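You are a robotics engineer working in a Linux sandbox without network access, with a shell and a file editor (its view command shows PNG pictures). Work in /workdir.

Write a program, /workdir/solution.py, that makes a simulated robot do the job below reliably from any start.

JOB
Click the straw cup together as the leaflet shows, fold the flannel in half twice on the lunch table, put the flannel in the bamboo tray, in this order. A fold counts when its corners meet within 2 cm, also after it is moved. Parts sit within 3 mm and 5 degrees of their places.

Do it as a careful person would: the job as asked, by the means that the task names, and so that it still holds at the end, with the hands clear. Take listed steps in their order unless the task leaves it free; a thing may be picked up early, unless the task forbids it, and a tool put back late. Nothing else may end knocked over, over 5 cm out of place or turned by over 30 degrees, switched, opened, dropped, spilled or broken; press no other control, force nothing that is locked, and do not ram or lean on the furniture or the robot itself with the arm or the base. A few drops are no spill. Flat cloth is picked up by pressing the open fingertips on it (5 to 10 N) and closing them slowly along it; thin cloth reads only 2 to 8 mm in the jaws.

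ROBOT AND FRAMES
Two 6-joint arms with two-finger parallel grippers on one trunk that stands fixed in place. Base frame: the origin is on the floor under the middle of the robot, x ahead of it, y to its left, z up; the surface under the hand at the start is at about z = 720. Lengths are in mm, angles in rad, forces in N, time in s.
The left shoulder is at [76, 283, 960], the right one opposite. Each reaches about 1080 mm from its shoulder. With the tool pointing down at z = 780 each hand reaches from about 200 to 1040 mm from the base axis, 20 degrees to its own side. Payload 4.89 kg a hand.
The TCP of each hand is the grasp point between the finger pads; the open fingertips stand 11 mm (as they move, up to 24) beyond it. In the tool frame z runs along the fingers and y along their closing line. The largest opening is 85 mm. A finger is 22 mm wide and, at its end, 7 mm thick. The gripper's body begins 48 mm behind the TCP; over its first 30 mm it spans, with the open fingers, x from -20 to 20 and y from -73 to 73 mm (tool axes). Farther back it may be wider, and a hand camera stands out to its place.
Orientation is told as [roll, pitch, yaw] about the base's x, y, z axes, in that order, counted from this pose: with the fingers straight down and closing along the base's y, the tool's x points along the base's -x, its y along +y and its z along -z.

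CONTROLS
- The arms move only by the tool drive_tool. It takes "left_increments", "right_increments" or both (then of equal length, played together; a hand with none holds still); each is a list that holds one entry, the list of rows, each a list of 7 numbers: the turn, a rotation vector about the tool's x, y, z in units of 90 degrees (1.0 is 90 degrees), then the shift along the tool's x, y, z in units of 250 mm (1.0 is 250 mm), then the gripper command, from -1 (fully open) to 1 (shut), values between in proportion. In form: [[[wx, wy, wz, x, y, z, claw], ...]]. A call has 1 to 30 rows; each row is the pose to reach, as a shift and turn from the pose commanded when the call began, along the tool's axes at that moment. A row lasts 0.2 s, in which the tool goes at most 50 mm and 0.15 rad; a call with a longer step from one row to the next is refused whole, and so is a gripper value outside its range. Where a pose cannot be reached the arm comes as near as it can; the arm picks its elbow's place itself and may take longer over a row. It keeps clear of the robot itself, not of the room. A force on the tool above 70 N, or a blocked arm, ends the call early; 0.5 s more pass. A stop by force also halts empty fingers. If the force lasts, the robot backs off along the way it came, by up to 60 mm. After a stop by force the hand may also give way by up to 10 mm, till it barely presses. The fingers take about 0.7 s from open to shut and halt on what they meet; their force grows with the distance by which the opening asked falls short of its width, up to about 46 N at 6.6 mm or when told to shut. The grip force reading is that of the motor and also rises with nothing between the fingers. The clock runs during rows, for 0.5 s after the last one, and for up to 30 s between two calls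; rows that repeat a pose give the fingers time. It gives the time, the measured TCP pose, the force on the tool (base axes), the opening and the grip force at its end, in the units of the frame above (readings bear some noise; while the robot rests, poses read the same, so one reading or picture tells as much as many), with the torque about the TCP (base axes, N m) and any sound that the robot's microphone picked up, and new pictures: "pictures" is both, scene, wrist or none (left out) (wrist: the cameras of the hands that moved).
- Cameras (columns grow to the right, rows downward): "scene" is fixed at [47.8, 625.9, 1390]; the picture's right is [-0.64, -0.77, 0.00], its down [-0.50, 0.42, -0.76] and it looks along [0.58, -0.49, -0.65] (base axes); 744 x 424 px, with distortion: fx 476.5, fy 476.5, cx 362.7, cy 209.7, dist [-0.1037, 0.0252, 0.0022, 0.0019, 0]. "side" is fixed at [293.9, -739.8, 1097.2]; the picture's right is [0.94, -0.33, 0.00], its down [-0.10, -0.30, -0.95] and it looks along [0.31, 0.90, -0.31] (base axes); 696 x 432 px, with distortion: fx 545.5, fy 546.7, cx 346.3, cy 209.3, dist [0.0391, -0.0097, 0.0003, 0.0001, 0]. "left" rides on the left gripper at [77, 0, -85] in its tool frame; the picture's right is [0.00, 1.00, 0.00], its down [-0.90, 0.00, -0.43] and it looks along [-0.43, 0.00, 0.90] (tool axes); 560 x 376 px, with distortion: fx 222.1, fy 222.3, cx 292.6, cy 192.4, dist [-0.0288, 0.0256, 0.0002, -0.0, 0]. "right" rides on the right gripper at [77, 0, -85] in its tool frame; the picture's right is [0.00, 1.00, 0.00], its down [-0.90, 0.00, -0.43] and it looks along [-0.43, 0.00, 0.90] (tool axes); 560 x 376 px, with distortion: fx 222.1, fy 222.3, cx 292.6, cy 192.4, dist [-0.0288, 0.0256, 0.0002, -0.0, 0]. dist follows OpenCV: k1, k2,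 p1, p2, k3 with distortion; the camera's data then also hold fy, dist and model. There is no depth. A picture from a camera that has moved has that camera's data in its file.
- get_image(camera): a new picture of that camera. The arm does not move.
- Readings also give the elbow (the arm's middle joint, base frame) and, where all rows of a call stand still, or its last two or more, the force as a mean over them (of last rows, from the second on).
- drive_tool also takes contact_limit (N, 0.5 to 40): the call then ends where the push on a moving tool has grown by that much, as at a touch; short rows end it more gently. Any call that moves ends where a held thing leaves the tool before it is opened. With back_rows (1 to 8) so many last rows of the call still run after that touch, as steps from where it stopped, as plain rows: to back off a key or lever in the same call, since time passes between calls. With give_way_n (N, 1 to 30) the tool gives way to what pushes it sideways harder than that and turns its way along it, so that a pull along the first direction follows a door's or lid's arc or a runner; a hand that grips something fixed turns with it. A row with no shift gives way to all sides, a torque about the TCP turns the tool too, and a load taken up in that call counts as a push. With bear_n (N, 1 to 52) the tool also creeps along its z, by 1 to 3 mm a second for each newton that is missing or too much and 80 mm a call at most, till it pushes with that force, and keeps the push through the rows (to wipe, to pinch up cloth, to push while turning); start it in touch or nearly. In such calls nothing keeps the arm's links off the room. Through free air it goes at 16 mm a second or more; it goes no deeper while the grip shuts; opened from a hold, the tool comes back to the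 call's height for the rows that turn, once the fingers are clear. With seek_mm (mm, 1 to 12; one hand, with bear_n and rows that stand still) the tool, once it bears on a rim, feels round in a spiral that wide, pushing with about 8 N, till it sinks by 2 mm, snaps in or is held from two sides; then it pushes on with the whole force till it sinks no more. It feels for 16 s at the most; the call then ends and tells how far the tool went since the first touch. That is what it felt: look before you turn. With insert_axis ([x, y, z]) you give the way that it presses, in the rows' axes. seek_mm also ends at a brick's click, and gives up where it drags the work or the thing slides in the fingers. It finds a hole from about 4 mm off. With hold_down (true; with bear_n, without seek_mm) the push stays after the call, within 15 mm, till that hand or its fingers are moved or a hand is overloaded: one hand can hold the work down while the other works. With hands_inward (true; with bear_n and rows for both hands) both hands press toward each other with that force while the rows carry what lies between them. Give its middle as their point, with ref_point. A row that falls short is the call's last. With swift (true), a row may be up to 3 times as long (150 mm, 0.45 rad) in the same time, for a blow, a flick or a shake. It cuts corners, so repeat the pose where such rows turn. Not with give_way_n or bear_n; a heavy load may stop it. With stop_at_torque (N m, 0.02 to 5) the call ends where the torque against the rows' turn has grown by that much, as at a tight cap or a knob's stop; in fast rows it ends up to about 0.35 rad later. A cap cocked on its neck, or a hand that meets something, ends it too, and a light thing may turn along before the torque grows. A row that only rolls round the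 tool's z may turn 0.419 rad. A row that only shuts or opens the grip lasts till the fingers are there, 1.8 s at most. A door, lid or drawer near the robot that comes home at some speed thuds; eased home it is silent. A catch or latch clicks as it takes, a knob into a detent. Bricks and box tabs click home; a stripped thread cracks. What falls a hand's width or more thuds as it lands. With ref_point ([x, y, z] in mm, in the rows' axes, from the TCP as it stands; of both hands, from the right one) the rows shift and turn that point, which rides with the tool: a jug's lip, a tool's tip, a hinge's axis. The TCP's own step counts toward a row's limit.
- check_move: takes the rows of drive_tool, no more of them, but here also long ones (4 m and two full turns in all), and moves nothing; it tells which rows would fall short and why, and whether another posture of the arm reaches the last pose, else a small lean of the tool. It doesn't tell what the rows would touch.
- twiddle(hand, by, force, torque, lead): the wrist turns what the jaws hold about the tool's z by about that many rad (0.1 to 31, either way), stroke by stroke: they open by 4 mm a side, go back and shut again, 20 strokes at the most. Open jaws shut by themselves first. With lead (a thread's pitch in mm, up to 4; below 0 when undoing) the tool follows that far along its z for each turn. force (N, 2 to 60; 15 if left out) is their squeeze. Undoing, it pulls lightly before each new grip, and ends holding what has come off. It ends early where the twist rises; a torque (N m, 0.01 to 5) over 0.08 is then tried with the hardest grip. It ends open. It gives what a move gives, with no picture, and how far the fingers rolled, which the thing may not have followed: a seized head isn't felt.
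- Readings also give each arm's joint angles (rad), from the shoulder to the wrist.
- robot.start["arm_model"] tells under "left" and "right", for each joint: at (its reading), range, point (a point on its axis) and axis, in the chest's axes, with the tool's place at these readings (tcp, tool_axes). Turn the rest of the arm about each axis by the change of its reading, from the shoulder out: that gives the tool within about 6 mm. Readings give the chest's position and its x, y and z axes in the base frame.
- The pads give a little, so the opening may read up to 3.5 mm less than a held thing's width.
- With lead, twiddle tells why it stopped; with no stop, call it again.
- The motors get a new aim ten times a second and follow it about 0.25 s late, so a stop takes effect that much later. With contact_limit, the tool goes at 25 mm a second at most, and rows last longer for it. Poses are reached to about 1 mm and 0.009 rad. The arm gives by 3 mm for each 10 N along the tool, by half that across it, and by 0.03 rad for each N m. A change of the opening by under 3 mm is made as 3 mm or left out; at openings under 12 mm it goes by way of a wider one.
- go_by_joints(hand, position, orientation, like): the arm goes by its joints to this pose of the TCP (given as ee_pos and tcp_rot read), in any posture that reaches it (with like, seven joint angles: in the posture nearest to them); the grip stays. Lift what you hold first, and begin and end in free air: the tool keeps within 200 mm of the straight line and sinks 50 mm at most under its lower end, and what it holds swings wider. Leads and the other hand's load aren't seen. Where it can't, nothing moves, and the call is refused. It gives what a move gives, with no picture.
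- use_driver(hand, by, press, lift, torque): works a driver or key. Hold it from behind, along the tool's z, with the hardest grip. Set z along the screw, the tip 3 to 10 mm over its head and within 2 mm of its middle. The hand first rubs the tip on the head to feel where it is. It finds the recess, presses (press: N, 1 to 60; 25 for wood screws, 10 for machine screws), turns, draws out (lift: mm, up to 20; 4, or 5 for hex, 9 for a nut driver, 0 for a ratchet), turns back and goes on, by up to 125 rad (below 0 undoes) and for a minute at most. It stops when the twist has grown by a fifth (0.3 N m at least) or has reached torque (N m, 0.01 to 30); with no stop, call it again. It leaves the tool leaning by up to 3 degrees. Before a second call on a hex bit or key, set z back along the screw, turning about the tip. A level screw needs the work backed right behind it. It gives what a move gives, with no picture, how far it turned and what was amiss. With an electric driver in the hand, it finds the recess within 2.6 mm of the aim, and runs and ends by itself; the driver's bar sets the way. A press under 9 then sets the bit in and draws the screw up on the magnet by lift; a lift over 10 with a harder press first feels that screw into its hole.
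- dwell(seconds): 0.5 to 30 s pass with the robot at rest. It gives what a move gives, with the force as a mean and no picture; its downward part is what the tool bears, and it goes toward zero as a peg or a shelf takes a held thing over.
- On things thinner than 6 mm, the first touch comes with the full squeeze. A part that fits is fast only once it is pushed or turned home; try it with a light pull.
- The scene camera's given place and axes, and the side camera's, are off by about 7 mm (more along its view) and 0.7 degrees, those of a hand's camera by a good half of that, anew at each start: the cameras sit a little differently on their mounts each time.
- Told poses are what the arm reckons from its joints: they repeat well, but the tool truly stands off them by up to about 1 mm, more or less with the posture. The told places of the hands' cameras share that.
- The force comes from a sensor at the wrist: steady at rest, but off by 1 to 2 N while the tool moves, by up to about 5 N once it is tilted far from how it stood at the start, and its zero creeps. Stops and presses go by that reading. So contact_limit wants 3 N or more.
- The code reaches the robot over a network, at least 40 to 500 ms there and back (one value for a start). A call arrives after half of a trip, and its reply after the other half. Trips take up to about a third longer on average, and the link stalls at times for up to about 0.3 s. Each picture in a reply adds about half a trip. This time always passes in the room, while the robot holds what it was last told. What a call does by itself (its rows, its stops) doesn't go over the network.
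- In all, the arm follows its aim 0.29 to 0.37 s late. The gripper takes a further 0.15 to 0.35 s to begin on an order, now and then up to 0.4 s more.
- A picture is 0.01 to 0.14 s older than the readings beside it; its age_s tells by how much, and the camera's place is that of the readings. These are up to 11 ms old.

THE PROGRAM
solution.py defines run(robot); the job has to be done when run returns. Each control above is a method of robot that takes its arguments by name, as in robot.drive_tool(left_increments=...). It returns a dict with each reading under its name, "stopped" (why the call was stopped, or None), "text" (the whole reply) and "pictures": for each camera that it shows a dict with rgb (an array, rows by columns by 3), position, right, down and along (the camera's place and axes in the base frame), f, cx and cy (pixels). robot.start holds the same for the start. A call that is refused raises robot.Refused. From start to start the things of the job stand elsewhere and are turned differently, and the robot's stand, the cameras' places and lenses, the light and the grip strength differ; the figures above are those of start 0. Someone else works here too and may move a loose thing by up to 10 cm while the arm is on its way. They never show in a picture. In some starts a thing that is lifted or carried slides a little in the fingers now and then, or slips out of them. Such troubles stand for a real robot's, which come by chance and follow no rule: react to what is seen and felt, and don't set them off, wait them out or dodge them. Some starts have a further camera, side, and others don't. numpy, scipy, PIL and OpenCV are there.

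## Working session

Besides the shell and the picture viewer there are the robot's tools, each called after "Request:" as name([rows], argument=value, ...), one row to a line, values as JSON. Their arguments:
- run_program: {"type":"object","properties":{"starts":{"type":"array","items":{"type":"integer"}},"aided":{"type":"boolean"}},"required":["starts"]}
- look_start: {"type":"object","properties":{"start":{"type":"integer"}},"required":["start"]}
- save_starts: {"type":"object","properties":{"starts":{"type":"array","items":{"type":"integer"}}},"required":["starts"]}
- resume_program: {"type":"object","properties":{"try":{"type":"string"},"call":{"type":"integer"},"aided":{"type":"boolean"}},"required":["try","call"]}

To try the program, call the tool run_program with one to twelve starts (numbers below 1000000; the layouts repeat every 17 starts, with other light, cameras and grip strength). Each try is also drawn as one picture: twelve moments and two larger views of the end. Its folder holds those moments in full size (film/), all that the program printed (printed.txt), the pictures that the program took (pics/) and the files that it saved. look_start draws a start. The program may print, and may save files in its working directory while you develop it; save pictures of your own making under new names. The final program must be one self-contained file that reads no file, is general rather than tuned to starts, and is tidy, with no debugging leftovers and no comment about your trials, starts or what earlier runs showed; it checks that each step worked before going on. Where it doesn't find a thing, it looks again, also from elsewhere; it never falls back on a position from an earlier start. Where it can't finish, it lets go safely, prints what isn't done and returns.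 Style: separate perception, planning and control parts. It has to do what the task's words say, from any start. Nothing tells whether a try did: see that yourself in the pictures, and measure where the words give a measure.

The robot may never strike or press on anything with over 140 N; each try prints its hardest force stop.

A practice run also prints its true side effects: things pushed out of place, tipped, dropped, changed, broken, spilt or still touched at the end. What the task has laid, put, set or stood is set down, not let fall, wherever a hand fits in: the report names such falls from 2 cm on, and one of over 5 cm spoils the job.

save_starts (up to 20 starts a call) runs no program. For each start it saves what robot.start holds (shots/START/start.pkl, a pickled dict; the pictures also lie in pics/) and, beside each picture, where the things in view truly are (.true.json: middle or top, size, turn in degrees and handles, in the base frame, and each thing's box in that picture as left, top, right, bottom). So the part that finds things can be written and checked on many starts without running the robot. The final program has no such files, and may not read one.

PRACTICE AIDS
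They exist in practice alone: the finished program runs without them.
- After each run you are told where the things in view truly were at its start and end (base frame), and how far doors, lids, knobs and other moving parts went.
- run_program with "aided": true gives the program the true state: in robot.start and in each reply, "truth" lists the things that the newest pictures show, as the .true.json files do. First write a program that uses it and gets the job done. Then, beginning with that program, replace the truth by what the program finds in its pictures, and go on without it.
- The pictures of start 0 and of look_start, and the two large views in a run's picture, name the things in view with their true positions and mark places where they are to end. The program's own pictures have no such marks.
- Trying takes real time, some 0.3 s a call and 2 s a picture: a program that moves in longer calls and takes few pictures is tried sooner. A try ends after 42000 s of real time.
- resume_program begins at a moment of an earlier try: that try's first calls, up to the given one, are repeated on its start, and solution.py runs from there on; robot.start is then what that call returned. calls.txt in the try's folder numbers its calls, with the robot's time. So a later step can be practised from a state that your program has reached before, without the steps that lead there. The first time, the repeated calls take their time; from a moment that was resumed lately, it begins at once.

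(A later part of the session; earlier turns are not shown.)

Request:
run_program(starts=[491,492,493,494,495,496,497,498,499,500,501,502], aided=true)

```text
start 491: the program ran to its end; ended at 345 s after 98 calls; force stops 0; side effects: none; picture: runs/063_start491/film.png
truly, at the start (base frame, mm): two-handled cup holder middle [709.0, -54.0, 756.0], turned 176.0 degrees; white cup liner middle [690.0, -167.0, 773.0], turned -90.0 degrees; purple name band middle [687.0, -263.0, 735.0], turned -90.0 degrees; blue straw middle [695.0, -340.0, 790.0], turned -90.0 degrees; yellow cup lid middle [600.0, -170.0, 742.0], turned -90.0 degrees; pink mouthpiece middle [595.0, -255.0, 743.0], turned -90.0 degrees; green straw cover middle [600.0, -325.0, 762.0], turned -90.0 degrees; flannel middle [645.0, 195.0, 739.0], its own corners [[550.0, 207.0, 723.0], [632.0, 133.0, 723.0], [819.0, 223.0, 723.0], [607.0, 297.0, 740.0]], 36% lying open; lunch table top [800.0, 100.0, 720.0], turned 180.0 degrees; cloth tray top [599.0, 415.0, 725.0], turned -111.0 degrees; bamboo tray middle [599.0, 415.0, 729.0], turned -111.0 degrees; cup parts board middle [645.0, -245.0, 742.0], turned -90.0 degrees; straw cup leaflet middle [974.0, 219.0, 853.0], turned -77.0 degrees
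truly, at the end (base frame, mm): two-handled cup holder middle [498.0, -426.0, 756.0], turned 90.0 degrees; white cup liner middle [690.0, -167.0, 773.0], turned -90.0 degrees; purple name band middle [687.0, -263.0, 735.0], turned -90.0 degrees; blue straw middle [695.0, -340.0, 790.0], turned -90.0 degrees; yellow cup lid middle [600.0, -170.0, 742.0], turned -90.0 degrees; pink mouthpiece middle [595.0, -255.0, 743.0], turned -90.0 degrees; green straw cover middle [600.0, -325.0, 762.0], turned -90.0 degrees; flannel middle [600.0, 406.0, 738.0], its own corners [[559.0, 490.0, 728.0], [549.0, 493.0, 747.0], [569.0, 505.0, 734.0], [560.0, 490.0, 734.0]], 28% lying open; lunch table top [800.0, 100.0, 720.0], turned 180.0 degrees; cloth tray top [599.0, 415.0, 725.0], turned -111.0 degrees; bamboo tray middle [599.0, 415.0, 729.0], turned -111.0 degrees; cup parts board middle [645.0, -245.0, 742.0], turned -90.0 degrees; straw cup leaflet middle [974.0, 219.0, 853.0], turned -77.0 degrees

start 492: the program ran to its end; ended at 399 s after 106 calls; force stops 0; side effects: none; picture: runs/063_start492/film.png
truly, at the start (base frame, mm): two-handled cup holder middle [776.0, -101.0, 756.0], turned -129.0 degrees; white cup liner middle [755.0, -272.0, 773.0], turned -96.0 degrees; purple name band middle [742.0, -367.0, 735.0], turned -96.0 degrees; blue straw middle [742.0, -445.0, 790.0], turned -96.0 degrees; yellow cup lid middle [665.0, -265.0, 742.0], turned -96.0 degrees; pink mouthpiece middle [651.0, -349.0, 743.0], turned -96.0 degrees; green straw cover middle [649.0, -419.0, 762.0], turned -96.0 degrees; flannel middle [695.0, 95.0, 738.0], its own corners [[599.0, 107.0, 723.0], [682.0, 33.0, 723.0], [871.0, 126.0, 723.0],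 [661.0, 201.0, 725.0]], 38% lying open; lunch table top [850.0, 0.0, 720.0], turned 180.0 degrees; cloth tray top [654.0, 338.0, 725.0], turned -57.0 degrees; bamboo tray middle [654.0, 338.0, 729.0], turned -57.0 degrees; cup parts board middle [702.0, -345.0, 742.0], turned -96.0 degrees
truly, at the end (base frame, mm): two-handled cup holder middle [546.0, -526.0, 756.0], turned -91.0 degrees; white cup liner middle [755.0, -272.0, 773.0], turned -96.0 degrees; purple name band middle [742.0, -367.0, 735.0], turned -96.0 degrees; blue straw middle [742.0, -445.0, 790.0], turned -96.0 degrees; yellow cup lid middle [665.0, -265.0, 742.0], turned -96.0 degrees; pink mouthpiece middle [651.0, -349.0, 743.0], turned -96.0 degrees; green straw cover middle [649.0, -419.0, 762.0], turned -96.0 degrees; flannel middle [635.0, 334.0, 741.0], its own corners [[655.0, 426.0, 728.0], [652.0, 428.0, 743.0], [658.0, 425.0, 740.0], [656.0, 425.0, 734.0]], 26% lying open; lunch table top [850.0, 0.0, 720.0], turned 180.0 degrees; cloth tray top [654.0, 338.0, 725.0], turned -57.0 degrees; bamboo tray middle [654.0, 338.0, 729.0], turned -57.0 degrees; cup parts board middle [702.0, -345.0, 742.0], turned -96.0 degrees

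start 493: the program ran to its end; ended at 465 s after 112 calls; force stops 0; side effects: none; picture: runs/063_start493/film.png
truly, at the start (base frame, mm): two-handled cup holder middle [649.0, -45.0, 756.0], turned -11.0 degrees; white cup liner middle [646.0, -169.0, 773.0], turned -93.0 degrees; purple name band middle [639.0, -264.0, 735.0], turned -93.0 degrees; blue straw middle [644.0, -342.0, 790.0], turned -93.0 degrees; yellow cup lid middle [556.0, -168.0, 742.0], turned -93.0 degrees; pink mouthpiece middle [548.0, -252.0, 743.0], turned -93.0 degrees; green straw cover middle [549.0, -322.0, 762.0], turned -93.0 degrees; flannel middle [595.0, 195.0, 738.0], its own corners [[499.0, 207.0, 723.0], [582.0, 133.0, 723.0], [771.0, 226.0, 723.0], [561.0, 301.0, 725.0]], 38% lying open; lunch table top [750.0, 100.0, 720.0], turned 180.0 degrees; cloth tray top [519.0, 421.0, 725.0], turned -70.0 degrees; cup parts board middle [598.0, -245.0, 742.0], turned -93.0 degrees; straw cup leaflet middle [914.0, 163.0, 853.0], turned -75.0 degrees; bamboo tray middle [519.0, 421.0, 729.0], turned -70.0 degrees
truly, at the end (base frame, mm): two-handled cup holder middle [450.0, -421.0, 756.0], turned -90.0 degrees; white cup liner middle [646.0, -169.0, 773.0], turned -93.0 degrees; purple name band middle [639.0, -264.0, 735.0], turned -93.0 degrees; blue straw middle [644.0, -342.0, 790.0], turned -93.0 degrees; yellow cup lid middle [556.0, -168.0, 742.0], turned -93.0 degrees; pink mouthpiece middle [548.0, -252.0, 743.0], turned -93.0 degrees; green straw cover middle [549.0, -322.0, 762.0], turned -93.0 degrees; flannel middle [528.0, 418.0, 738.0], its own corners [[560.0, 504.0, 728.0], [556.0, 516.0, 747.0], [575.0, 509.0, 732.0], [557.0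, 507.0, 734.0]], 28% lying open; lunch table top [750.0, 100.0, 720.0], turned 180.0 degrees; cloth tray top [520.0, 422.0, 725.0], turned -70.0 degrees; bamboo tray middle [520.0, 422.0, 729.0], turned -70.0 degrees; cup parts board middle [598.0, -245.0, 742.0], turned -93.0 degrees; straw cup leaflet middle [914.0, 163.0, 853.0], turned -75.0 degrees

start 494: the program ran to its end; ended at 349 s after 97 calls; force stops 0; side effects: none; picture: runs/063_start494/film.png
truly, at the start (base frame, mm): two-handled cup holder middle [673.0, -20.0, 756.0], turned 111.0 degrees; white cup liner middle [690.0, -167.0, 773.0], turned -90.0 degrees; purple name band middle [687.0, -263.0, 735.0], turned -90.0 degrees; blue straw middle [695.0, -340.0, 790.0], turned -90.0 degrees; yellow cup lid middle [600.0, -170.0, 742.0], turned -90.0 degrees; pink mouthpiece middle [595.0, -255.0, 743.0], turned -90.0 degrees; green straw cover middle [600.0, -325.0, 762.0], turned -90.0 degrees; flannel middle [645.0, 195.0, 738.0], its own corners [[549.0, 207.0, 723.0], [632.0, 133.0, 723.0], [821.0, 226.0, 723.0], [611.0, 301.0, 725.0]], 38% lying open; lunch table top [800.0, 100.0, 720.0], turned 180.0 degrees; cloth tray top [665.0, 436.0, 725.0], turned -86.0 degrees; cup parts board middle [645.0, -245.0, 742.0], turned -90.0 degrees; bamboo tray middle [665.0, 436.0, 729.0], turned -86.0 degrees
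truly, at the end (base frame, mm): two-handled cup holder middle [498.0, -421.0, 756.0], turned 90.0 degrees; white cup liner middle [690.0, -167.0, 773.0], turned -90.0 degrees; purple name band middle [687.0, -263.0, 735.0], turned -90.0 degrees; blue straw middle [695.0, -340.0, 790.0], turned -90.0 degrees; yellow cup lid middle [600.0, -170.0, 742.0], turned -90.0 degrees; pink mouthpiece middle [595.0, -255.0, 743.0], turned -90.0 degrees; green straw cover middle [600.0, -325.0, 762.0], turned -90.0 degrees; flannel middle [658.0, 428.0, 739.0], its own corners [[721.0, 499.0, 728.0], [715.0, 508.0, 744.0], [724.0, 500.0, 740.0], [720.0, 504.0, 734.0]], 27% lying open; lunch table top [800.0, 100.0, 720.0], turned 180.0 degrees; cloth tray top [665.0, 436.0, 725.0], turned -86.0 degrees; bamboo tray middle [665.0, 436.0, 729.0], turned -86.0 degrees; cup parts board middle [645.0, -245.0, 742.0], turned -90.0 degrees

start 495: the program ran to its end; ended at 382 s after 99 calls; force stops 0; side effects: none; picture: runs/063_start495/film.png
truly, at the start (base frame, mm): two-handled cup holder middle [623.0, -55.0, 756.0], turned -2.0 degrees; white cup liner middle [590.0, -217.0, 773.0], turned -90.0 degrees; purple name band middle [587.0, -313.0, 735.0], turned -90.0 degrees; blue straw middle [595.0, -390.0, 790.0], turned -90.0 degrees; yellow cup lid middle [500.0, -220.0, 742.0], turned -90.0 degrees; pink mouthpiece middle [495.0, -305.0, 743.0], turned -90.0 degrees; green straw cover middle [500.0, -375.0, 762.0], turned -90.0 degrees; flannel middle [545.0, 143.0, 740.0], its own corners [[450.0, 157.0, 723.0], [532.0, 83.0, 723.0], [719.0, 177.0, 723.0], [507.0, 241.0, 757.0]], 35% lying open; lunch table top [700.0, 50.0, 720.0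], turned -180.0 degrees; cloth tray top [563.0, 322.0, 725.0], turned -93.0 degrees; cup parts board middle [545.0, -295.0, 742.0], turned -90.0 degrees; straw cup leaflet middle [868.0, 147.0, 853.0], turned -104.0 degrees; bamboo tray middle [563.0, 322.0, 729.0], turned -93.0 degrees
truly, at the end (base frame, mm): two-handled cup holder middle [401.0, -470.0, 756.0], turned -90.0 degrees; white cup liner middle [590.0, -217.0, 773.0], turned -90.0 degrees; purple name band middle [587.0, -313.0, 735.0], turned -90.0 degrees; blue straw middle [595.0, -390.0, 790.0], turned -90.0 degrees; yellow cup lid middle [500.0, -220.0, 742.0], turned -90.0 degrees; pink mouthpiece middle [495.0, -305.0, 743.0], turned -90.0 degrees; green straw cover middle [500.0, -375.0, 762.0], turned -90.0 degrees; flannel middle [565.0, 326.0, 739.0], its own corners [[633.0, 391.0, 728.0], [635.0, 390.0, 747.0], [641.0, 386.0, 741.0], [637.0, 390.0, 737.0]], 27% lying open; lunch table top [700.0, 50.0, 720.0], turned -180.0 degrees; cloth tray top [563.0, 322.0, 725.0], turned -93.0 degrees; bamboo tray middle [563.0, 322.0, 729.0], turned -93.0 degrees; cup parts board middle [545.0, -295.0, 742.0], turned -90.0 degrees; straw cup leaflet middle [868.0, 147.0, 853.0], turned -104.0 degrees

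start 496: the program ran to its end; ended at 376 s after 105 calls; force stops 0; side effects: none; picture: runs/063_start496/film.png
truly, at the start (base frame, mm): two-handled cup holder middle [764.0, -62.0, 756.0], turned -139.0 degrees; white cup liner middle [761.0, -222.0, 773.0], turned -95.0 degrees; purple name band middle [750.0, -317.0, 735.0], turned -95.0 degrees; blue straw middle [752.0, -395.0, 790.0], turned -95.0 degrees; yellow cup lid middle [671.0, -218.0, 742.0], turned -95.0 degrees; pink mouthpiece middle [659.0, -302.0, 743.0], turned -95.0 degrees; green straw cover middle [658.0, -372.0, 762.0], turned -95.0 degrees; flannel middle [695.0, 145.0, 738.0], its own corners [[599.0, 157.0, 723.0], [682.0, 83.0, 723.0], [871.0, 176.0, 723.0], [661.0, 251.0, 725.0]], 38% lying open; lunch table top [850.0, 50.0, 720.0], turned 180.0 degrees; cloth tray top [612.0, 354.0, 725.0], turned -65.0 degrees; bamboo tray middle [612.0, 354.0, 729.0], turned -65.0 degrees; cup parts board middle [710.0, -296.0, 742.0], turned -95.0 degrees; straw cup leaflet middle [1021.0, 23.0, 853.0], turned -73.0 degrees
truly, at the end (base frame, mm): two-handled cup holder middle [548.0, -479.0, 756.0], turned -90.0 degrees; white cup liner middle [761.0, -222.0, 773.0], turned -95.0 degrees; purple name band middle [750.0, -317.0, 735.0], turned -95.0 degrees; blue straw middle [752.0, -395.0, 790.0], turned -95.0 degrees; yellow cup lid middle [671.0, -218.0, 742.0], turned -95.0 degrees; pink mouthpiece middle [659.0, -302.0, 743.0], turned -95.0 degrees; green straw cover middle [658.0, -372.0, 762.0], turned -95.0 degrees; flannel middle [625.0, 348.0, 739.0], its own corners [[642.0, 440.0, 728.0], [643.0, 445.0, 750.0], [654.0, 447.0, 738.0], [643.0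, 440.0, 734.0]], 27% lying open; lunch table top [850.0, 50.0, 720.0], turned 180.0 degrees; cloth tray top [612.0, 355.0, 725.0], turned -65.0 degrees; bamboo tray middle [612.0, 355.0, 729.0], turned -65.0 degrees; cup parts board middle [710.0, -296.0, 742.0], turned -95.0 degrees

start 497: the program ran to its end; ended at 383 s after 98 calls; force stops 0; side effects: none; picture: runs/063_start497/film.png
truly, at the start (base frame, mm): two-handled cup holder middle [733.0, -114.0, 756.0], turned 162.0 degrees; white cup liner middle [740.0, -267.0, 773.0], turned -90.0 degrees; purple name band middle [737.0, -363.0, 735.0], turned -90.0 degrees; blue straw middle [745.0, -440.0, 790.0], turned -90.0 degrees; yellow cup lid middle [650.0, -270.0, 742.0], turned -90.0 degrees; pink mouthpiece middle [586.0, -273.0, 728.0], turned -20.0 degrees; green straw cover middle [650.0, -425.0, 762.0], turned -90.0 degrees; flannel middle [695.0, 95.0, 738.0], its own corners [[599.0, 107.0, 723.0], [682.0, 33.0, 723.0], [871.0, 127.0, 723.0], [661.0, 202.0, 725.0]], 38% lying open; lunch table top [850.0, 0.0, 720.0], turned -180.0 degrees; cloth tray top [611.0, 342.0, 725.0], turned -60.0 degrees; cup parts board middle [695.0, -345.0, 742.0], turned -90.0 degrees; bamboo tray middle [611.0, 342.0, 729.0], turned -60.0 degrees
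truly, at the end (base frame, mm): two-handled cup holder middle [546.0, -517.0, 756.0], turned 90.0 degrees; white cup liner middle [740.0, -267.0, 773.0], turned -90.0 degrees; purple name band middle [737.0, -363.0, 735.0], turned -90.0 degrees; blue straw middle [745.0, -440.0, 790.0], turned -90.0 degrees; yellow cup lid middle [650.0, -270.0, 742.0], turned -90.0 degrees; pink mouthpiece middle [586.0, -273.0, 728.0], turned -20.0 degrees; green straw cover middle [650.0, -425.0, 762.0], turned -90.0 degrees; flannel middle [617.0, 334.0, 738.0], its own corners [[628.0, 426.0, 728.0], [626.0, 436.0, 750.0], [637.0, 434.0, 737.0], [626.0, 427.0, 734.0]], 28% lying open; lunch table top [850.0, 0.0, 720.0], turned -180.0 degrees; cloth tray top [611.0, 342.0, 725.0], turned -60.0 degrees; bamboo tray middle [611.0, 342.0, 729.0], turned -60.0 degrees; cup parts board middle [695.0, -345.0, 742.0], turned -90.0 degrees

start 498: the program ran to its end; ended at 418 s after 102 calls; force stops 0; side effects: none; picture: runs/063_start498/film.png
truly, at the start (base frame, mm): two-handled cup holder middle [703.0, -32.0, 756.0], turned 85.0 degrees; white cup liner middle [746.0, -168.0, 773.0], turned -94.0 degrees; purple name band middle [736.0, -263.0, 735.0], turned -94.0 degrees; blue straw middle [739.0, -341.0, 790.0], turned -94.0 degrees; yellow cup lid middle [656.0, -165.0, 742.0], turned -94.0 degrees; pink mouthpiece middle [645.0, -249.0, 743.0], turned -94.0 degrees; green straw cover middle [645.0, -319.0, 762.0], turned -94.0 degrees; flannel middle [696.0, 194.0, 739.0], its own corners [[600.0, 207.0, 723.0], [682.0, 133.0, 723.0], [871.0, 224.0, 723.0], [663.0, 288.0, 757.0]], 36% lying open; lunch table top [850.0, 100.0, 720.0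], turned 180.0 degrees; cloth tray top [705.0, 381.0, 725.0], turned -86.0 degrees; bamboo tray middle [705.0, 381.0, 729.0], turned -86.0 degrees; cup parts board middle [696.0, -243.0, 742.0], turned -94.0 degrees
truly, at the end (base frame, mm): two-handled cup holder middle [547.0, -424.0, 756.0], turned 90.0 degrees; white cup liner middle [746.0, -168.0, 773.0], turned -94.0 degrees; purple name band middle [736.0, -263.0, 735.0], turned -94.0 degrees; blue straw middle [739.0, -341.0, 790.0], turned -94.0 degrees; yellow cup lid middle [656.0, -165.0, 742.0], turned -94.0 degrees; pink mouthpiece middle [645.0, -249.0, 743.0], turned -94.0 degrees; green straw cover middle [645.0, -319.0, 762.0], turned -94.0 degrees; flannel middle [701.0, 391.0, 740.0], its own corners [[760.0, 464.0, 728.0], [763.0, 464.0, 748.0], [764.0, 465.0, 740.0], [762.0, 465.0, 735.0]], 26% lying open; lunch table top [850.0, 100.0, 720.0], turned 180.0 degrees; cloth tray top [705.0, 381.0, 725.0], turned -86.0 degrees; bamboo tray middle [705.0, 381.0, 729.0], turned -86.0 degrees; cup parts board middle [696.0, -243.0, 742.0], turned -94.0 degrees; straw cup leaflet middle [1005.0, 68.0, 853.0], turned -102.0 degrees

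start 499: the program ran to its end; ended at 346 s after 98 calls; force stops 0; side effects: none; picture: runs/063_start499/film.png
truly, at the start (base frame, mm): two-handled cup holder middle [713.0, -18.0, 756.0], turned 83.0 degrees; white cup liner middle [745.0, -168.0, 773.0], turned -84.0 degrees; purple name band middle [751.0, -263.0, 735.0], turned -84.0 degrees; blue straw middle [767.0, -339.0, 790.0], turned -84.0 degrees; yellow cup lid middle [656.0, -179.0, 742.0], turned -84.0 degrees; pink mouthpiece middle [577.0, -191.0, 728.0], turned -60.0 degrees; green straw cover middle [671.0, -334.0, 762.0], turned -84.0 degrees; flannel middle [695.0, 195.0, 738.0], its own corners [[599.0, 207.0, 723.0], [682.0, 133.0, 723.0], [871.0, 226.0, 723.0], [665.0, 300.0, 724.0]], 37% lying open; lunch table top [850.0, 100.0, 720.0], turned 180.0 degrees; cloth tray top [651.0, 406.0, 725.0], turned -83.0 degrees; bamboo tray middle [651.0, 406.0, 729.0], turned -83.0 degrees; cup parts board middle [708.0, -250.0, 742.0], turned -84.0 degrees
truly, at the end (base frame, mm): two-handled cup holder middle [545.0, -433.0, 756.0], turned 90.0 degrees; white cup liner middle [745.0, -168.0, 773.0], turned -84.0 degrees; purple name band middle [751.0, -263.0, 735.0], turned -84.0 degrees; blue straw middle [767.0, -339.0, 790.0], turned -84.0 degrees; yellow cup lid middle [656.0, -179.0, 742.0], turned -84.0 degrees; pink mouthpiece middle [577.0, -191.0, 728.0], turned -60.0 degrees; green straw cover middle [671.0, -334.0, 762.0], turned -84.0 degrees; flannel middle [645.0, 398.0, 740.0], its own corners [[703.0, 473.0, 728.0], [699.0, 475.0, 758.0], [705.0, 476.0, 741.0], [704.0, 476.0, 733.0]], 26% lying open; lunch table top [850.0, 100.0, 720.0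], turned 180.0 degrees; cloth tray top [651.0, 406.0, 725.0], turned -83.0 degrees; bamboo tray middle [651.0, 406.0, 729.0], turned -83.0 degrees; cup parts board middle [708.0, -250.0, 742.0], turned -84.0 degrees; straw cup leaflet middle [1029.0, 120.0, 853.0], turned -104.0 degrees

start 500: the program ran to its end; ended at 440 s after 124 calls; force stops 0; side effects: none; picture: runs/063_start500/film.png
truly, at the start (base frame, mm): two-handled cup holder middle [690.0, -163.0, 756.0], turned 174.0 degrees; white cup liner middle [690.0, -317.0, 773.0], turned -90.0 degrees; purple name band middle [731.0, -418.0, 734.0], turned -90.0 degrees; blue straw middle [695.0, -490.0, 790.0], turned -90.0 degrees; yellow cup lid middle [600.0, -320.0, 742.0], turned -90.0 degrees; pink mouthpiece middle [755.0, -325.0, 728.0], turned -67.0 degrees; green straw cover middle [600.0, -475.0, 762.0], turned -90.0 degrees; flannel middle [646.0, 39.0, 741.0], its own corners [[523.0, 43.0, 729.0], [632.0, -13.0, 723.0], [795.0, 11.0, 724.0], [627.0, 156.0, 728.0]], 34% lying open; lunch table top [800.0, -50.0, 720.0], turned -180.0 degrees; cloth tray top [647.0, 211.0, 725.0], turned -78.0 degrees; cup parts board middle [645.0, -395.0, 742.0], turned -90.0 degrees; bamboo tray middle [647.0, 211.0, 729.0], turned -78.0 degrees; straw cup leaflet middle [975.0, -120.0, 853.0], turned -103.0 degrees
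truly, at the end (base frame, mm): two-handled cup holder middle [498.0, -571.0, 756.0], turned 90.0 degrees; white cup liner middle [693.0, -328.0, 773.0], turned -89.0 degrees; purple name band middle [731.0, -418.0, 734.0], turned -90.0 degrees; blue straw middle [695.0, -490.0, 790.0], turned -90.0 degrees; yellow cup lid middle [600.0, -320.0, 742.0], turned -90.0 degrees; pink mouthpiece middle [755.0, -325.0, 728.0], turned -67.0 degrees; green straw cover middle [600.0, -475.0, 762.0], turned -90.0 degrees; flannel middle [647.0, 212.0, 741.0], its own corners [[686.0, 276.0, 734.0], [696.0, 292.0, 734.0], [690.0, 295.0, 738.0], [695.0, 294.0, 728.0]], 26% lying open; lunch table top [800.0, -50.0, 720.0], turned -180.0 degrees; cloth tray top [647.0, 211.0, 725.0], turned -78.0 degrees; bamboo tray middle [647.0, 211.0, 729.0], turned -78.0 degrees; cup parts board middle [645.0, -395.0, 742.0], turned -90.0 degrees; straw cup leaflet middle [975.0, -120.0, 853.0], turned -103.0 degrees

start 501: the program ran to its end; ended at 334 s after 98 calls; force stops 0; side effects: none; picture: runs/063_start501/film.png
truly, at the start (base frame, mm): two-handled cup holder middle [749.0, 29.0, 756.0], turned -30.0 degrees; white cup liner middle [738.0, -119.0, 773.0], turned -91.0 degrees; purple name band middle [734.0, -215.0, 735.0], turned -91.0 degrees; blue straw middle [742.0, -292.0, 790.0], turned -91.0 degrees; yellow cup lid middle [648.0, -121.0, 742.0], turned -91.0 degrees; pink mouthpiece middle [642.0, -206.0, 743.0], turned -91.0 degrees; green straw cover middle [647.0, -276.0, 762.0], turned -91.0 degrees; flannel middle [696.0, 244.0, 739.0], its own corners [[599.0, 256.0, 723.0], [682.0, 183.0, 723.0], [871.0, 275.0, 723.0],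 [661.0, 351.0, 725.0]], 38% lying open; lunch table top [850.0, 150.0, 720.0], turned 180.0 degrees; cloth tray top [711.0, 452.0, 725.0], turned -101.0 degrees; cup parts board middle [693.0, -196.0, 742.0], turned -91.0 degrees; bamboo tray middle [711.0, 452.0, 729.0], turned -101.0 degrees
truly, at the end (base frame, mm): two-handled cup holder middle [547.0, -371.0, 756.0], turned -90.0 degrees; white cup liner middle [738.0, -119.0, 773.0], turned -91.0 degrees; purple name band middle [734.0, -215.0, 735.0], turned -91.0 degrees; blue straw middle [742.0, -292.0, 790.0], turned -91.0 degrees; yellow cup lid middle [648.0, -121.0, 742.0], turned -91.0 degrees; pink mouthpiece middle [642.0, -206.0, 743.0], turned -91.0 degrees; green straw cover middle [647.0, -276.0, 762.0], turned -91.0 degrees; flannel middle [710.0, 449.0, 738.0], its own corners [[780.0, 511.0, 728.0], [781.0, 519.0, 750.0], [796.0, 506.0, 733.0], [781.0, 512.0, 734.0]], 27% lying open; lunch table top [850.0, 150.0, 720.0], turned 180.0 degrees; cloth tray top [711.0, 452.0, 725.0], turned -101.0 degrees; bamboo tray middle [711.0, 452.0, 729.0], turned -101.0 degrees; cup parts board middle [693.0, -196.0, 742.0], turned -91.0 degrees; straw cup leaflet middle [1020.0, 261.0, 853.0], turned -108.0 degrees

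start 502: the program ran to its end; ended at 369 s after 103 calls; force stops 0; side effects: none; picture: runs/063_start502/film.png
truly, at the start (base frame, mm): two-handled cup holder middle [707.0, -201.0, 756.0], turned -3.0 degrees; white cup liner middle [687.0, -318.0, 773.0], turned -92.0 degrees; purple name band middle [681.0, -414.0, 735.0], turned -92.0 degrees; blue straw middle [686.0, -491.0, 790.0], turned -92.0 degrees; yellow cup lid middle [597.0, -318.0, 742.0], turned -92.0 degrees; pink mouthpiece middle [589.0, -403.0, 743.0], turned -92.0 degrees; green straw cover middle [592.0, -473.0, 762.0], turned -92.0 degrees; flannel middle [645.0, 45.0, 738.0], its own corners [[549.0, 57.0, 723.0], [632.0, -17.0, 723.0], [821.0, 76.0, 723.0], [611.0, 151.0, 725.0]], 38% lying open; lunch table top [800.0, -50.0, 720.0], turned 180.0 degrees; cloth tray top [546.0, 285.0, 725.0], turned -93.0 degrees; cup parts board middle [639.0, -394.0, 742.0], turned -92.0 degrees; bamboo tray middle [546.0, 285.0, 729.0], turned -93.0 degrees
truly, at the end (base frame, mm): two-handled cup holder middle [498.0, -577.0, 756.0], turned -90.0 degrees; white cup liner middle [687.0, -318.0, 773.0], turned -92.0 degrees; purple name band middle [681.0, -414.0, 735.0], turned -92.0 degrees; blue straw middle [686.0, -491.0, 790.0], turned -92.0 degrees; yellow cup lid middle [597.0, -318.0, 742.0], turned -92.0 degrees; pink mouthpiece middle [589.0, -403.0, 743.0], turned -92.0 degrees; green straw cover middle [592.0, -473.0, 762.0], turned -92.0 degrees; flannel middle [534.0, 279.0, 738.0], its own corners [[597.0, 347.0, 728.0], [601.0, 354.0, 749.0], [612.0, 347.0, 735.0], [600.0, 349.0, 734.0]], 27% lying open; lunch table top [800.0, -50.0, 720.0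], turned 180.0 degrees; cloth tray top [546.0, 285.0, 725.0], turned -93.0 degrees; bamboo tray middle [546.0, 285.0, 729.0], turned -93.0 degrees; cup parts board middle [639.0, -394.0, 742.0], turned -92.0 degrees
```

```bash
cd /workdir; python3 tmp/strk.py 063; python3 tmp/strk.py 061 060
```

```text
491 -1: (9.0, 23.0)} 3.5 FL[-4.  1.] FR[ 4. 29.] NRmoved[1. 1.] w5.5 
      => [-2.  2. -5. 17. -6.  1.] 18 [-1.  0. -4. 18. 10. -1.] 23
492 -1: (9.0, 23.0)} 3.5 FL[-3. -3.] FR[ 1. 29.] NRmoved[3. 1.] w10.5 
      => [ -3.  -3.  -4.  -0. -11.   2.] 11 [-1.  0. -2.  2.  3. -1.] 7
493 -1: (9.0, 23.0)} 3.5 !! move_holder: the holder has slipped out of the fingers FL[-0.  2.] FR[ 4. 32.] NRmoved[2. 0.] w6.5 
      => [ 1.  2. -4. 16. -4.  4.] 16 [ 4. -1. -2. 16. 13.  1.] 20
494 -1: (9.0, 23.0)} 3.5 FL[-1. -0.] FR[ 2. 30.] NRmoved[3. 1.] w10.0 
      => [ 2.  0. -3.  1. -5. -0.] 7 [ 5. -1.  1.  3. 10. -5.] 12
495 -1: (9.0, 23.0)} 3.5 FL[-10.  -1.] FR[ 3. 34.] NRmoved[ 1. -1.] w13.0 
      => [ -4.   2. -10.   7. -13.   4.] 13 [-1.  4. -5.  8. -1.  2.] 9
496 -1: (9.0, 23.0)} 3.5 FL[-5. -2.] FR[ 7. 39.] NRmoved[ 3. -4.] w11.0 
      => [-2. -0. -1. 11. -6.  3.] 11 [-1.  1. -1. 14.  4.  4.] 14
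497 -1: (9.0, 23.0)} 3.5 FL[-1. -2.] FR[ 8. 32.] NRmoved[3. 3.] w5.5 
      => [ 0. -1. -3. 11. -8.  6.] 12 [ 2. -1.  1. 12.  9.  5.] 13
498 -1: (9.0, 23.0)} 3.5 FL[-7. -1.] FR[ 3. 34.] NRmoved[3. 1.] w15.0 
      => [ -1.   4.  -6.   7. -11.   7.] 13 [ 1.  2.  1.  4. -0.  3.] 4
499 -1: (9.0, 23.0)} 3.5 FL[0. 0.] FR[ 3. 31.] NRmoved[3. 0.] w12.5 
      => [ 2.  0. -4.  2. -7.  0.] 9 [ 3.  1.  3.  2.  3. -4.] 6
500 -1: (9.0, 23.0)} 3.5 << lies_neatly  False FL[-15.  -9.] FR[ 3. 25.] NRmoved[2. 0.] w11.5 
      => [-14.  -9.  -4.   6.  -6.  -4.] 18 [-15. -13.  -2.   0.   2.  -5.] 20
501 -1: (9.0, 23.0)} 3.5 FL[-3.  1.] FR[ 3. 27.] NRmoved[1. 2.] w6.5 
      => [-1.  2. -5. 16. -5.  2.] 17 [ 1.  1. -4. 16.  8.  0.] 20
502 -1: (9.0, 23.0)} 3.5 FL[1. 2.] FR[ 7. 29.] NRmoved[2. 2.] w6.0 
      => [ 1.  3. -1. 15. -5.  1.] 15 [ 2.  3. -0. 15.  7.  4.] 15
467 8 FL[-6.  6.] FR[11. 35.] NRmoved[ 2. -3.] 
      => [-4.  6.  8. -2. -9. 11.] 21 [-2.  4. 16. -9.  7. 11.] 22
468 9 FL[-16.   1.] FR[-3. 57.] NRmoved[-25.  -4.] 
      => [-15.   1. -11. -26. -11.  -4.] 29 [ -7.  -1.  -0. -29.   3.  -5.] 29
469 0 FL[-8. -3.] FR[ 8. 34.] NRmoved[7. 1.] 
      => [ -4.   0.   7. -11.  -5.  -3.] 16 [-1.  4.  8. -8.  2.  1.] 16
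470 1 FL[-12.   3.] FR[13. 40.] NRmoved[ 2. -7.] 
      => [-12.   2.  10. -25.  -8.  -1.] 35 [ -8.   2.  16. -26.   2.   1.] 37
471 2 FL[-5. -2.] FR[ 5. 37.] NRmoved[1. 0.] 
      => [  1.   1.  -1.  -0. -10.   3.] 11 [ 3. -1.  3. -1.  3. -2.] 3
472 3 FL[1. 4.] FR[ 7. 36.] NRmoved[-1.  2.] 
      => [ 1.  5. -2. 19. -8. 14.] 19 [ 2.  3.  1. 19.  2. 12.] 19
473 4 FL[0. 0.] FR[ 8. 40.] NRmoved[2. 1.] 
      => [  1.   1.   6. -12.  -6.  -2.] 16 [ -0.   0.   5. -13.  -0.   0.] 14
474 5 FL[-3.  1.] FR[ 2. 34.] NRmoved[3. 0.] 
      => [-2.  1. -6.  4. -6. -1.] 7 [ 1.  3.  0.  4.  4. -7.] 11
475 6 FL[-4. -6.] FR[ 4. 35.] NRmoved[ 5. -1.] 
      => [-3. -5. -3. -5. -9. -6.] 10 [ 0. -2.  4. -2.  7. -6.] 9
476 0 FL[4. 0.] FR[ 5. 33.] NRmoved[1. 2.] 
      => [ 4.  1. -2. 19. -0.  7.] 19 [ 7. -0. -1. 22. 12. 10.] 24
477 1 FL[-1.  4.] FR[11. 46.] NRmoved[3. 0.] 
      => [ -0.   5.   7. -14. -15.  10.] 33 [ -1.   2.   7. -20.  -8.   9.] 32
478 2 FL[-7. -2.] FR[ 3. 40.] NRmoved[ 1. -1.] 
      => [-1.  2.  2. -6. -6. -4.] 8 [ 3.  2.  8. -5.  7. -7.] 10
437 -1: (10.0, 26.0)} 3.5 FL[-8. -0.] FR[ 4. 38.] NRmoved[2. 1.] w17.0 
      => [ -2.   6.  -2.  -1. -10.   3.] 11 [-1.  3.  3. -3. -2.  3.] 8
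467 -1: (10.0, 26.0)} 3.5 FL[-3.  1.] FR[ 2. 36.] NRmoved[2. 0.] w16.0 
      => [-0.  1. -7.  2. -9.  1.] 9 [-1.  3. -4.  6. -4.  2.] 7
468 -1: (10.0, 26.0)} 3.5 FL[-12.  -3.] FR[ 1. 39.] NRmoved[ 2. -1.] w16.0 
      => [-9. -0. -5. -2. -9. -1.] 9 [-2.  1.  9. -3.  9.  0.] 12
470 -1: (10.0, 26.0)} 3.5 FL[-5. -4.] FR[ 8. 36.] NRmoved[ 3. -1.] w8.0 
      => [ -2.  -1.  -1.  -1. -11.  -2.] 11 [-3.  2. -2. -0. -4.  4.] 5
477 -1: (10.0, 26.0)} 3.5 FL[-2.  5.] FR[ 1. 42.] NRmoved[3. 1.] w16.0 
      => [-0.  4. -1.  3. -8.  4.] 9 [ 2.  1.  1.  4.  2. -3.] 7
479 -1: (9.0, 40.0)} 6 FL[0. 0.] FR[ 1. 51.] NRmoved[ 1. -1.] w24.0 
      STROKE F  !! stroke_out: the left hand does not reach !! fold_again: the left hand does not reach << lies_neatly  False FL[0. 0.] FR[ 1. 51.] NRmoved[0. 0.] w24.0 
      STROKE F  !! stroke_out: the left hand does not reach !! fold_again: the left hand does not reach << lies_neatly  False FL[0. 0.] FR[ 1. 51.] NRmoved[0. 0.] w24.5 
      STROKE F  !! stroke_out: the left hand does not reach !! fold_again: the left hand does not reach << lies_neatly  False FL[0. 0.] FR[ 1. 51.] NRmoved[0. 0.] w24.0 
      STROKE F  !! stroke_out: the left hand does not reach !! fold_again: the left hand does not reach << lies_neatly  False FL[0. 0.] FR[ 1. 51.] NRmoved[0. 0.] w24.5 
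      STROKE F  !! stroke_out: the left hand does not reach !! fold_again: the left hand does not reach << lies_neatly  False FL[0. 0.] FR[ 1. 51.] NRmoved[0. 0.] w24.5 
      STROKE F  !! stroke_out: the left hand does not reach !! fold_again: the left hand does not reach << lies_neatly  False FL[0. 0.] FR[ 1. 51.] NRmoved[0. 0.] w24.0 
      STROKE F  !! stroke_out: the left hand does not reach !! fold_again: the left hand does not reach << lies_neatly  False FL[0. 0.] FR[ 1. 51.] NRmoved[0. 0.] 
      => [  -0.    0.  146. -191.  176. -232.] 291
480 -1: (9.0, 40.0)} 3.5 !! move_holder: the holder has slipped out of the fingers FL[-8.  5.] FR[ 2. 51.] NRmoved[-1.  0.] w25.0 
      STROKE F  !! stroke_out: the left hand does not reach !! fold_again: the left hand does not reach << lies_neatly  False FL[-8.  5.] FR[ 2. 51.] NRmoved[0. 0.] w25.0 
      STROKE F  !! stroke_out: the left hand does not reach !! fold_again: the left hand does not reach << lies_neatly  False FL[-8.  5.] FR[ 2. 51.] NRmoved[0. 0.] w24.5 
      STROKE F  !! stroke_out: the left hand does not reach !! fold_again: the left hand does not reach << lies_neatly  False FL[-8.  5.] FR[ 2. 51.] NRmoved[0. 0.] w25.0 
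      STROKE F  !! stroke_out: the left hand does not reach !! fold_again: the left hand does not reach << lies_neatly  False FL[-8.  5.] FR[ 2. 51.] NRmoved[0. 0.] w24.5 
      STROKE F  !! stroke_out: the left hand does not reach !! fold_again: the left hand does not reach << lies_neatly  False FL[-8.  5.] FR[ 2. 51.] NRmoved[0. 0.] w24.5 
      STROKE F  !! stroke_out: the left hand does not reach !! fold_again: the left hand does not reach << lies_neatly  False FL[-8.  5.] FR[ 2. 51.] NRmoved[0. 0.] w24.5 
      STROKE F  !! stroke_out: the left hand does not reach !! fold_again: the left hand does not reach << lies_neatly  False FL[-8.  5.] FR[ 2. 51.] NRmoved[0. 0.] 
      => [  -9.   -1.  147. -191.  176. -233.] 297
481 -1: (9.0, 40.0)} 6 FL[-6.  1.] FR[ 5. 52.] NRmoved[1. 1.] w18.0 
      STROKE F  !! stroke_out: the left hand does not reach !! fold_again: the left hand does not reach !! observe: the left hand does not reach !! lies_neatly: the left hand does not reach 
      =>
482 -1: (9.0, 40.0)} 3.5 !! move_holder: the holder has slipped out of the fingers FL[-2.  2.] FR[ 5. 49.] NRmoved[2. 1.] w17.5 
      => [  1.   2.   6.  -7. -11.  11.] 24 [ 2. -1.  8. -9.  1.  8.] 19
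483 -1: (9.0, 40.0)} 6 !! move_holder: the holder has slipped out of the fingers << lies_neatly  False FL[-2. -0.] FR[ 3. 38.] NRmoved[-2.  3.] w20.5 
      STROKE F  !! stroke_out: the left hand does not reach !! fold_again: the left hand does not reach << lies_neatly  False FL[-2. -0.] FR[ 3. 38.] NRmoved[0. 0.] w21.0 
      STROKE F  !! stroke_out: the left hand does not reach !! fold_again: the left hand does not reach << lies_neatly  False FL[-2. -0.] FR[ 3. 38.] NRmoved[0. 0.] w20.5 
      STROKE F  !! stroke_out: the left hand does not reach !! fold_again: the left hand does not reach << lies_neatly  False FL[-2. -0.] FR[ 3. 38.] NRmoved[0. 0.] w20.5 
      STROKE F  !! stroke_out: the left hand does not reach !! fold_again: the left hand does not reach << lies_neatly  False FL[-2. -0.] FR[ 3. 38.] NRmoved[0. 0.] w20.5 
      STROKE F  !! stroke_out: the left hand does not reach !! fold_again: the left hand does not reach << lies_neatly  False FL[-2. -0.] FR[ 3. 38.] NRmoved[0. 0.] w20.5 
      STROKE F  !! stroke_out: the left hand does not reach !! fold_again: the left hand does not reach << lies_neatly  False FL[-2. -0.] FR[ 3. 38.] NRmoved[0. 0.] 
      => [  -1.   -1.  166. -193.  188. -224.] 293
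489 -1: (9.0, 40.0)} 6 FL[-2.  3.] FR[ 4. 50.] NRmoved[1. 1.] w17.5 
      => [ -1.   3.  -1.   3. -13.  15.] 19 [ 3. -0.  5. -3.  1. 12.] 16
490 -1: (9.0, 40.0)} 3.5 FL[-13.   3.] FR[ 2. 66.] NRmoved[ -1. -10.] w29.5 
      STROKE F  !! stroke_out: the left hand does not reach !! fold_again: the left hand does not reach << lies_neatly  False FL[-13.   3.] FR[ 2. 66.] NRmoved[0. 0.] w29.0 
      STROKE F  !! stroke_out: the left hand does not reach !! fold_again: the left hand does not reach << lies_neatly  False FL[-13.   3.] FR[ 2. 66.] NRmoved[0. 0.] w29.5 
      STROKE F  !! stroke_out: the left hand does not reach !! fold_again: the left hand does not reach << lies_neatly  False FL[-13.   3.] FR[ 2. 66.] NRmoved[0. 0.] w29.5 
      STROKE F  !! stroke_out: the left hand does not reach !! fold_again: the left hand does not reach << lies_neatly  False FL[-13.   3.] FR[ 2. 66.] NRmoved[0. 0.] w29.0 
      STROKE F  !! stroke_out: the left hand does not reach !! fold_again: the left hand does not reach << lies_neatly  False FL[-13.   3.] FR[ 2. 66.] NRmoved[0. 0.] w29.5 
      STROKE F  !! stroke_out: the left hand does not reach !! fold_again: the left hand does not reach << lies_neatly  False FL[-13.   3.] FR[ 2. 66.] NRmoved[0. 0.] w29.5 
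      STROKE F  !! stroke_out: the left hand does not reach !! fold_again: the left hand does not reach << lies_neatly  False FL[-13.   3.] FR[ 2. 66.] NRmoved[0. 0.] 
      => [ -13.   -5.  140. -180.  179. -234.] 298
```

```bash
cd /workdir; sed -i 's/-1: (9.0, 23.0)}/-1: (9.5, 24.5)}/' src/a_head.py; python3 tmp/build.py dbg && python3 tmp/mock.py 3 2>&1 | tail -5; python3 tmp/build.py; python3 -m pyflakes solution.py 2>&1 | head; grep -n "truth\|log(\|open(" solution.py | head; wc -l solution.py; cat src/j_run.py; cat tmp/sum.sh
```

```text
2268 lines
Not done: put the flannel in the tray (the flannel has fallen onto the tray).
3 time 613 calls 230 pics 59 {'holder': [545.0, -478.0, 7.0], 'mouthpiece': [545.0, -478.0, 120.0], 'cover': [545.0, -478.0, 90.0]}
2181 lines
python3.13: No module named pyflakes
680:            tone, valid, places = seen_from_above(view, np.log(view.rgb.mean(2) + .05), near, size, step, angle)
829:    light = np.log(view.sample(cv2.GaussianBlur(view.rgb[..., :2].sum(2), (0, 0), .5), view.project(places)) + .02)
2180 solution.py
# ---------------------------------------------------------------------------
# The whole job
# ---------------------------------------------------------------------------

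def run(robot):
    rig, scene = Rig(robot), Scene()
    lookout = Lookout(rig, scene)
    cup, flannel = CupJob(rig, scene, lookout), FlannelJob(rig, scene)
    steps = (('find the things', lookout.survey, 2, True),
             ('clear the holder out of the way', cup.clear_the_strip, 1, True),
             ('click the cup together', cup.assemble, 1, False),
             ('fold the flannel twice', flannel.fold, 1, True),
             ('put the flannel in the tray', flannel.put_in_tray, 1, True))
    rig.left.go(*rig.left.over_to(Way(np.array([560.0, 330, 335]), pointing_down(0), WIDE_OPEN)), lenient=True)
    for index, (name, step, tries, needed_later) in enumerate(steps):
        try:
            persist(rig, step, tries)
        except Trouble as trouble:
            print(f'Not done: {name} ({trouble}).')
            if needed_later:
                for later in steps[index + 1:]:
                    print(f'Not done: {later[0]}.')
                return
#!/bin/bash
# summary of a batch's cup logs
for d in /workdir/runs/$1_start*; do echo "== $(basename $d) $(grep -h '^DROPS\|^REAL' $d/log.txt | tr '\n' ' ') $(grep -h EDGE $d/log.txt | head -1 | sed 's/.*mount/mount/')"
python3 - $d/log.txt <<'P'
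import sys,re
L=open(sys.argv[1]).read().split('\n'); out=[]; last=None
for i,l in enumerate(L):
    if l.startswith('>> add'): out.append('|'+l[7:])
    elif l.startswith('!!'):
        m=l.split(': ',1)[1]
        if m!=last: out.append(f'[{i+1}:{m.replace("a move was stopped: stopped in ","").replace("(right hand): the ","")[:46]}]')
        last=m; continue
    elif l.startswith('DROPPED'): out.append('DROP')
    elif l.startswith('>> take_stock'): out.append('stock')
    elif l.startswith('>> feel'): out.append('seek')
    elif ' 3.5 stopped' in l and out and 'straw' in [o[1:] for o in out if o[0]=='|'][-1:]: out.append('tap')
    elif l.startswith('>> lay_out'): break
    elif l.startswith('>> lay_aside'): out.append('aside')
    elif l.startswith('>> press_from'): out.append('top')
    elif l.startswith('<< lower_into_cup  False'): out.append('rim')
    elif l.startswith('   AGREE') and float(l.split()[1])<.45: out.append(f'ag{l.split()[1]}{l.split()[2][:2]}')
    elif l.startswith('<< look_closely'):
        m=re.search(r'ERR \[(.*)\] tilt (\d+)/(\d+)',l)
        if m:
            e=[float(x) for x in m[1].split(',')]
            if max(map(abs,e))>2.6 or abs(int(m[2])-int(m[3]))>5: out.append(f'ERR{i+1}{e}t{m[2]}/{m[3]}')
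            elif int(m[3])>5: out.append(f't{m[3]}')
    elif 'Traceback' in l: out.append('CRASH')
    if 'heard' in l: out.append(l.split('heard: ')[-1][:5])
    if l.startswith('>>'): last=None
print('  ',' '.join(out))
P
done
```

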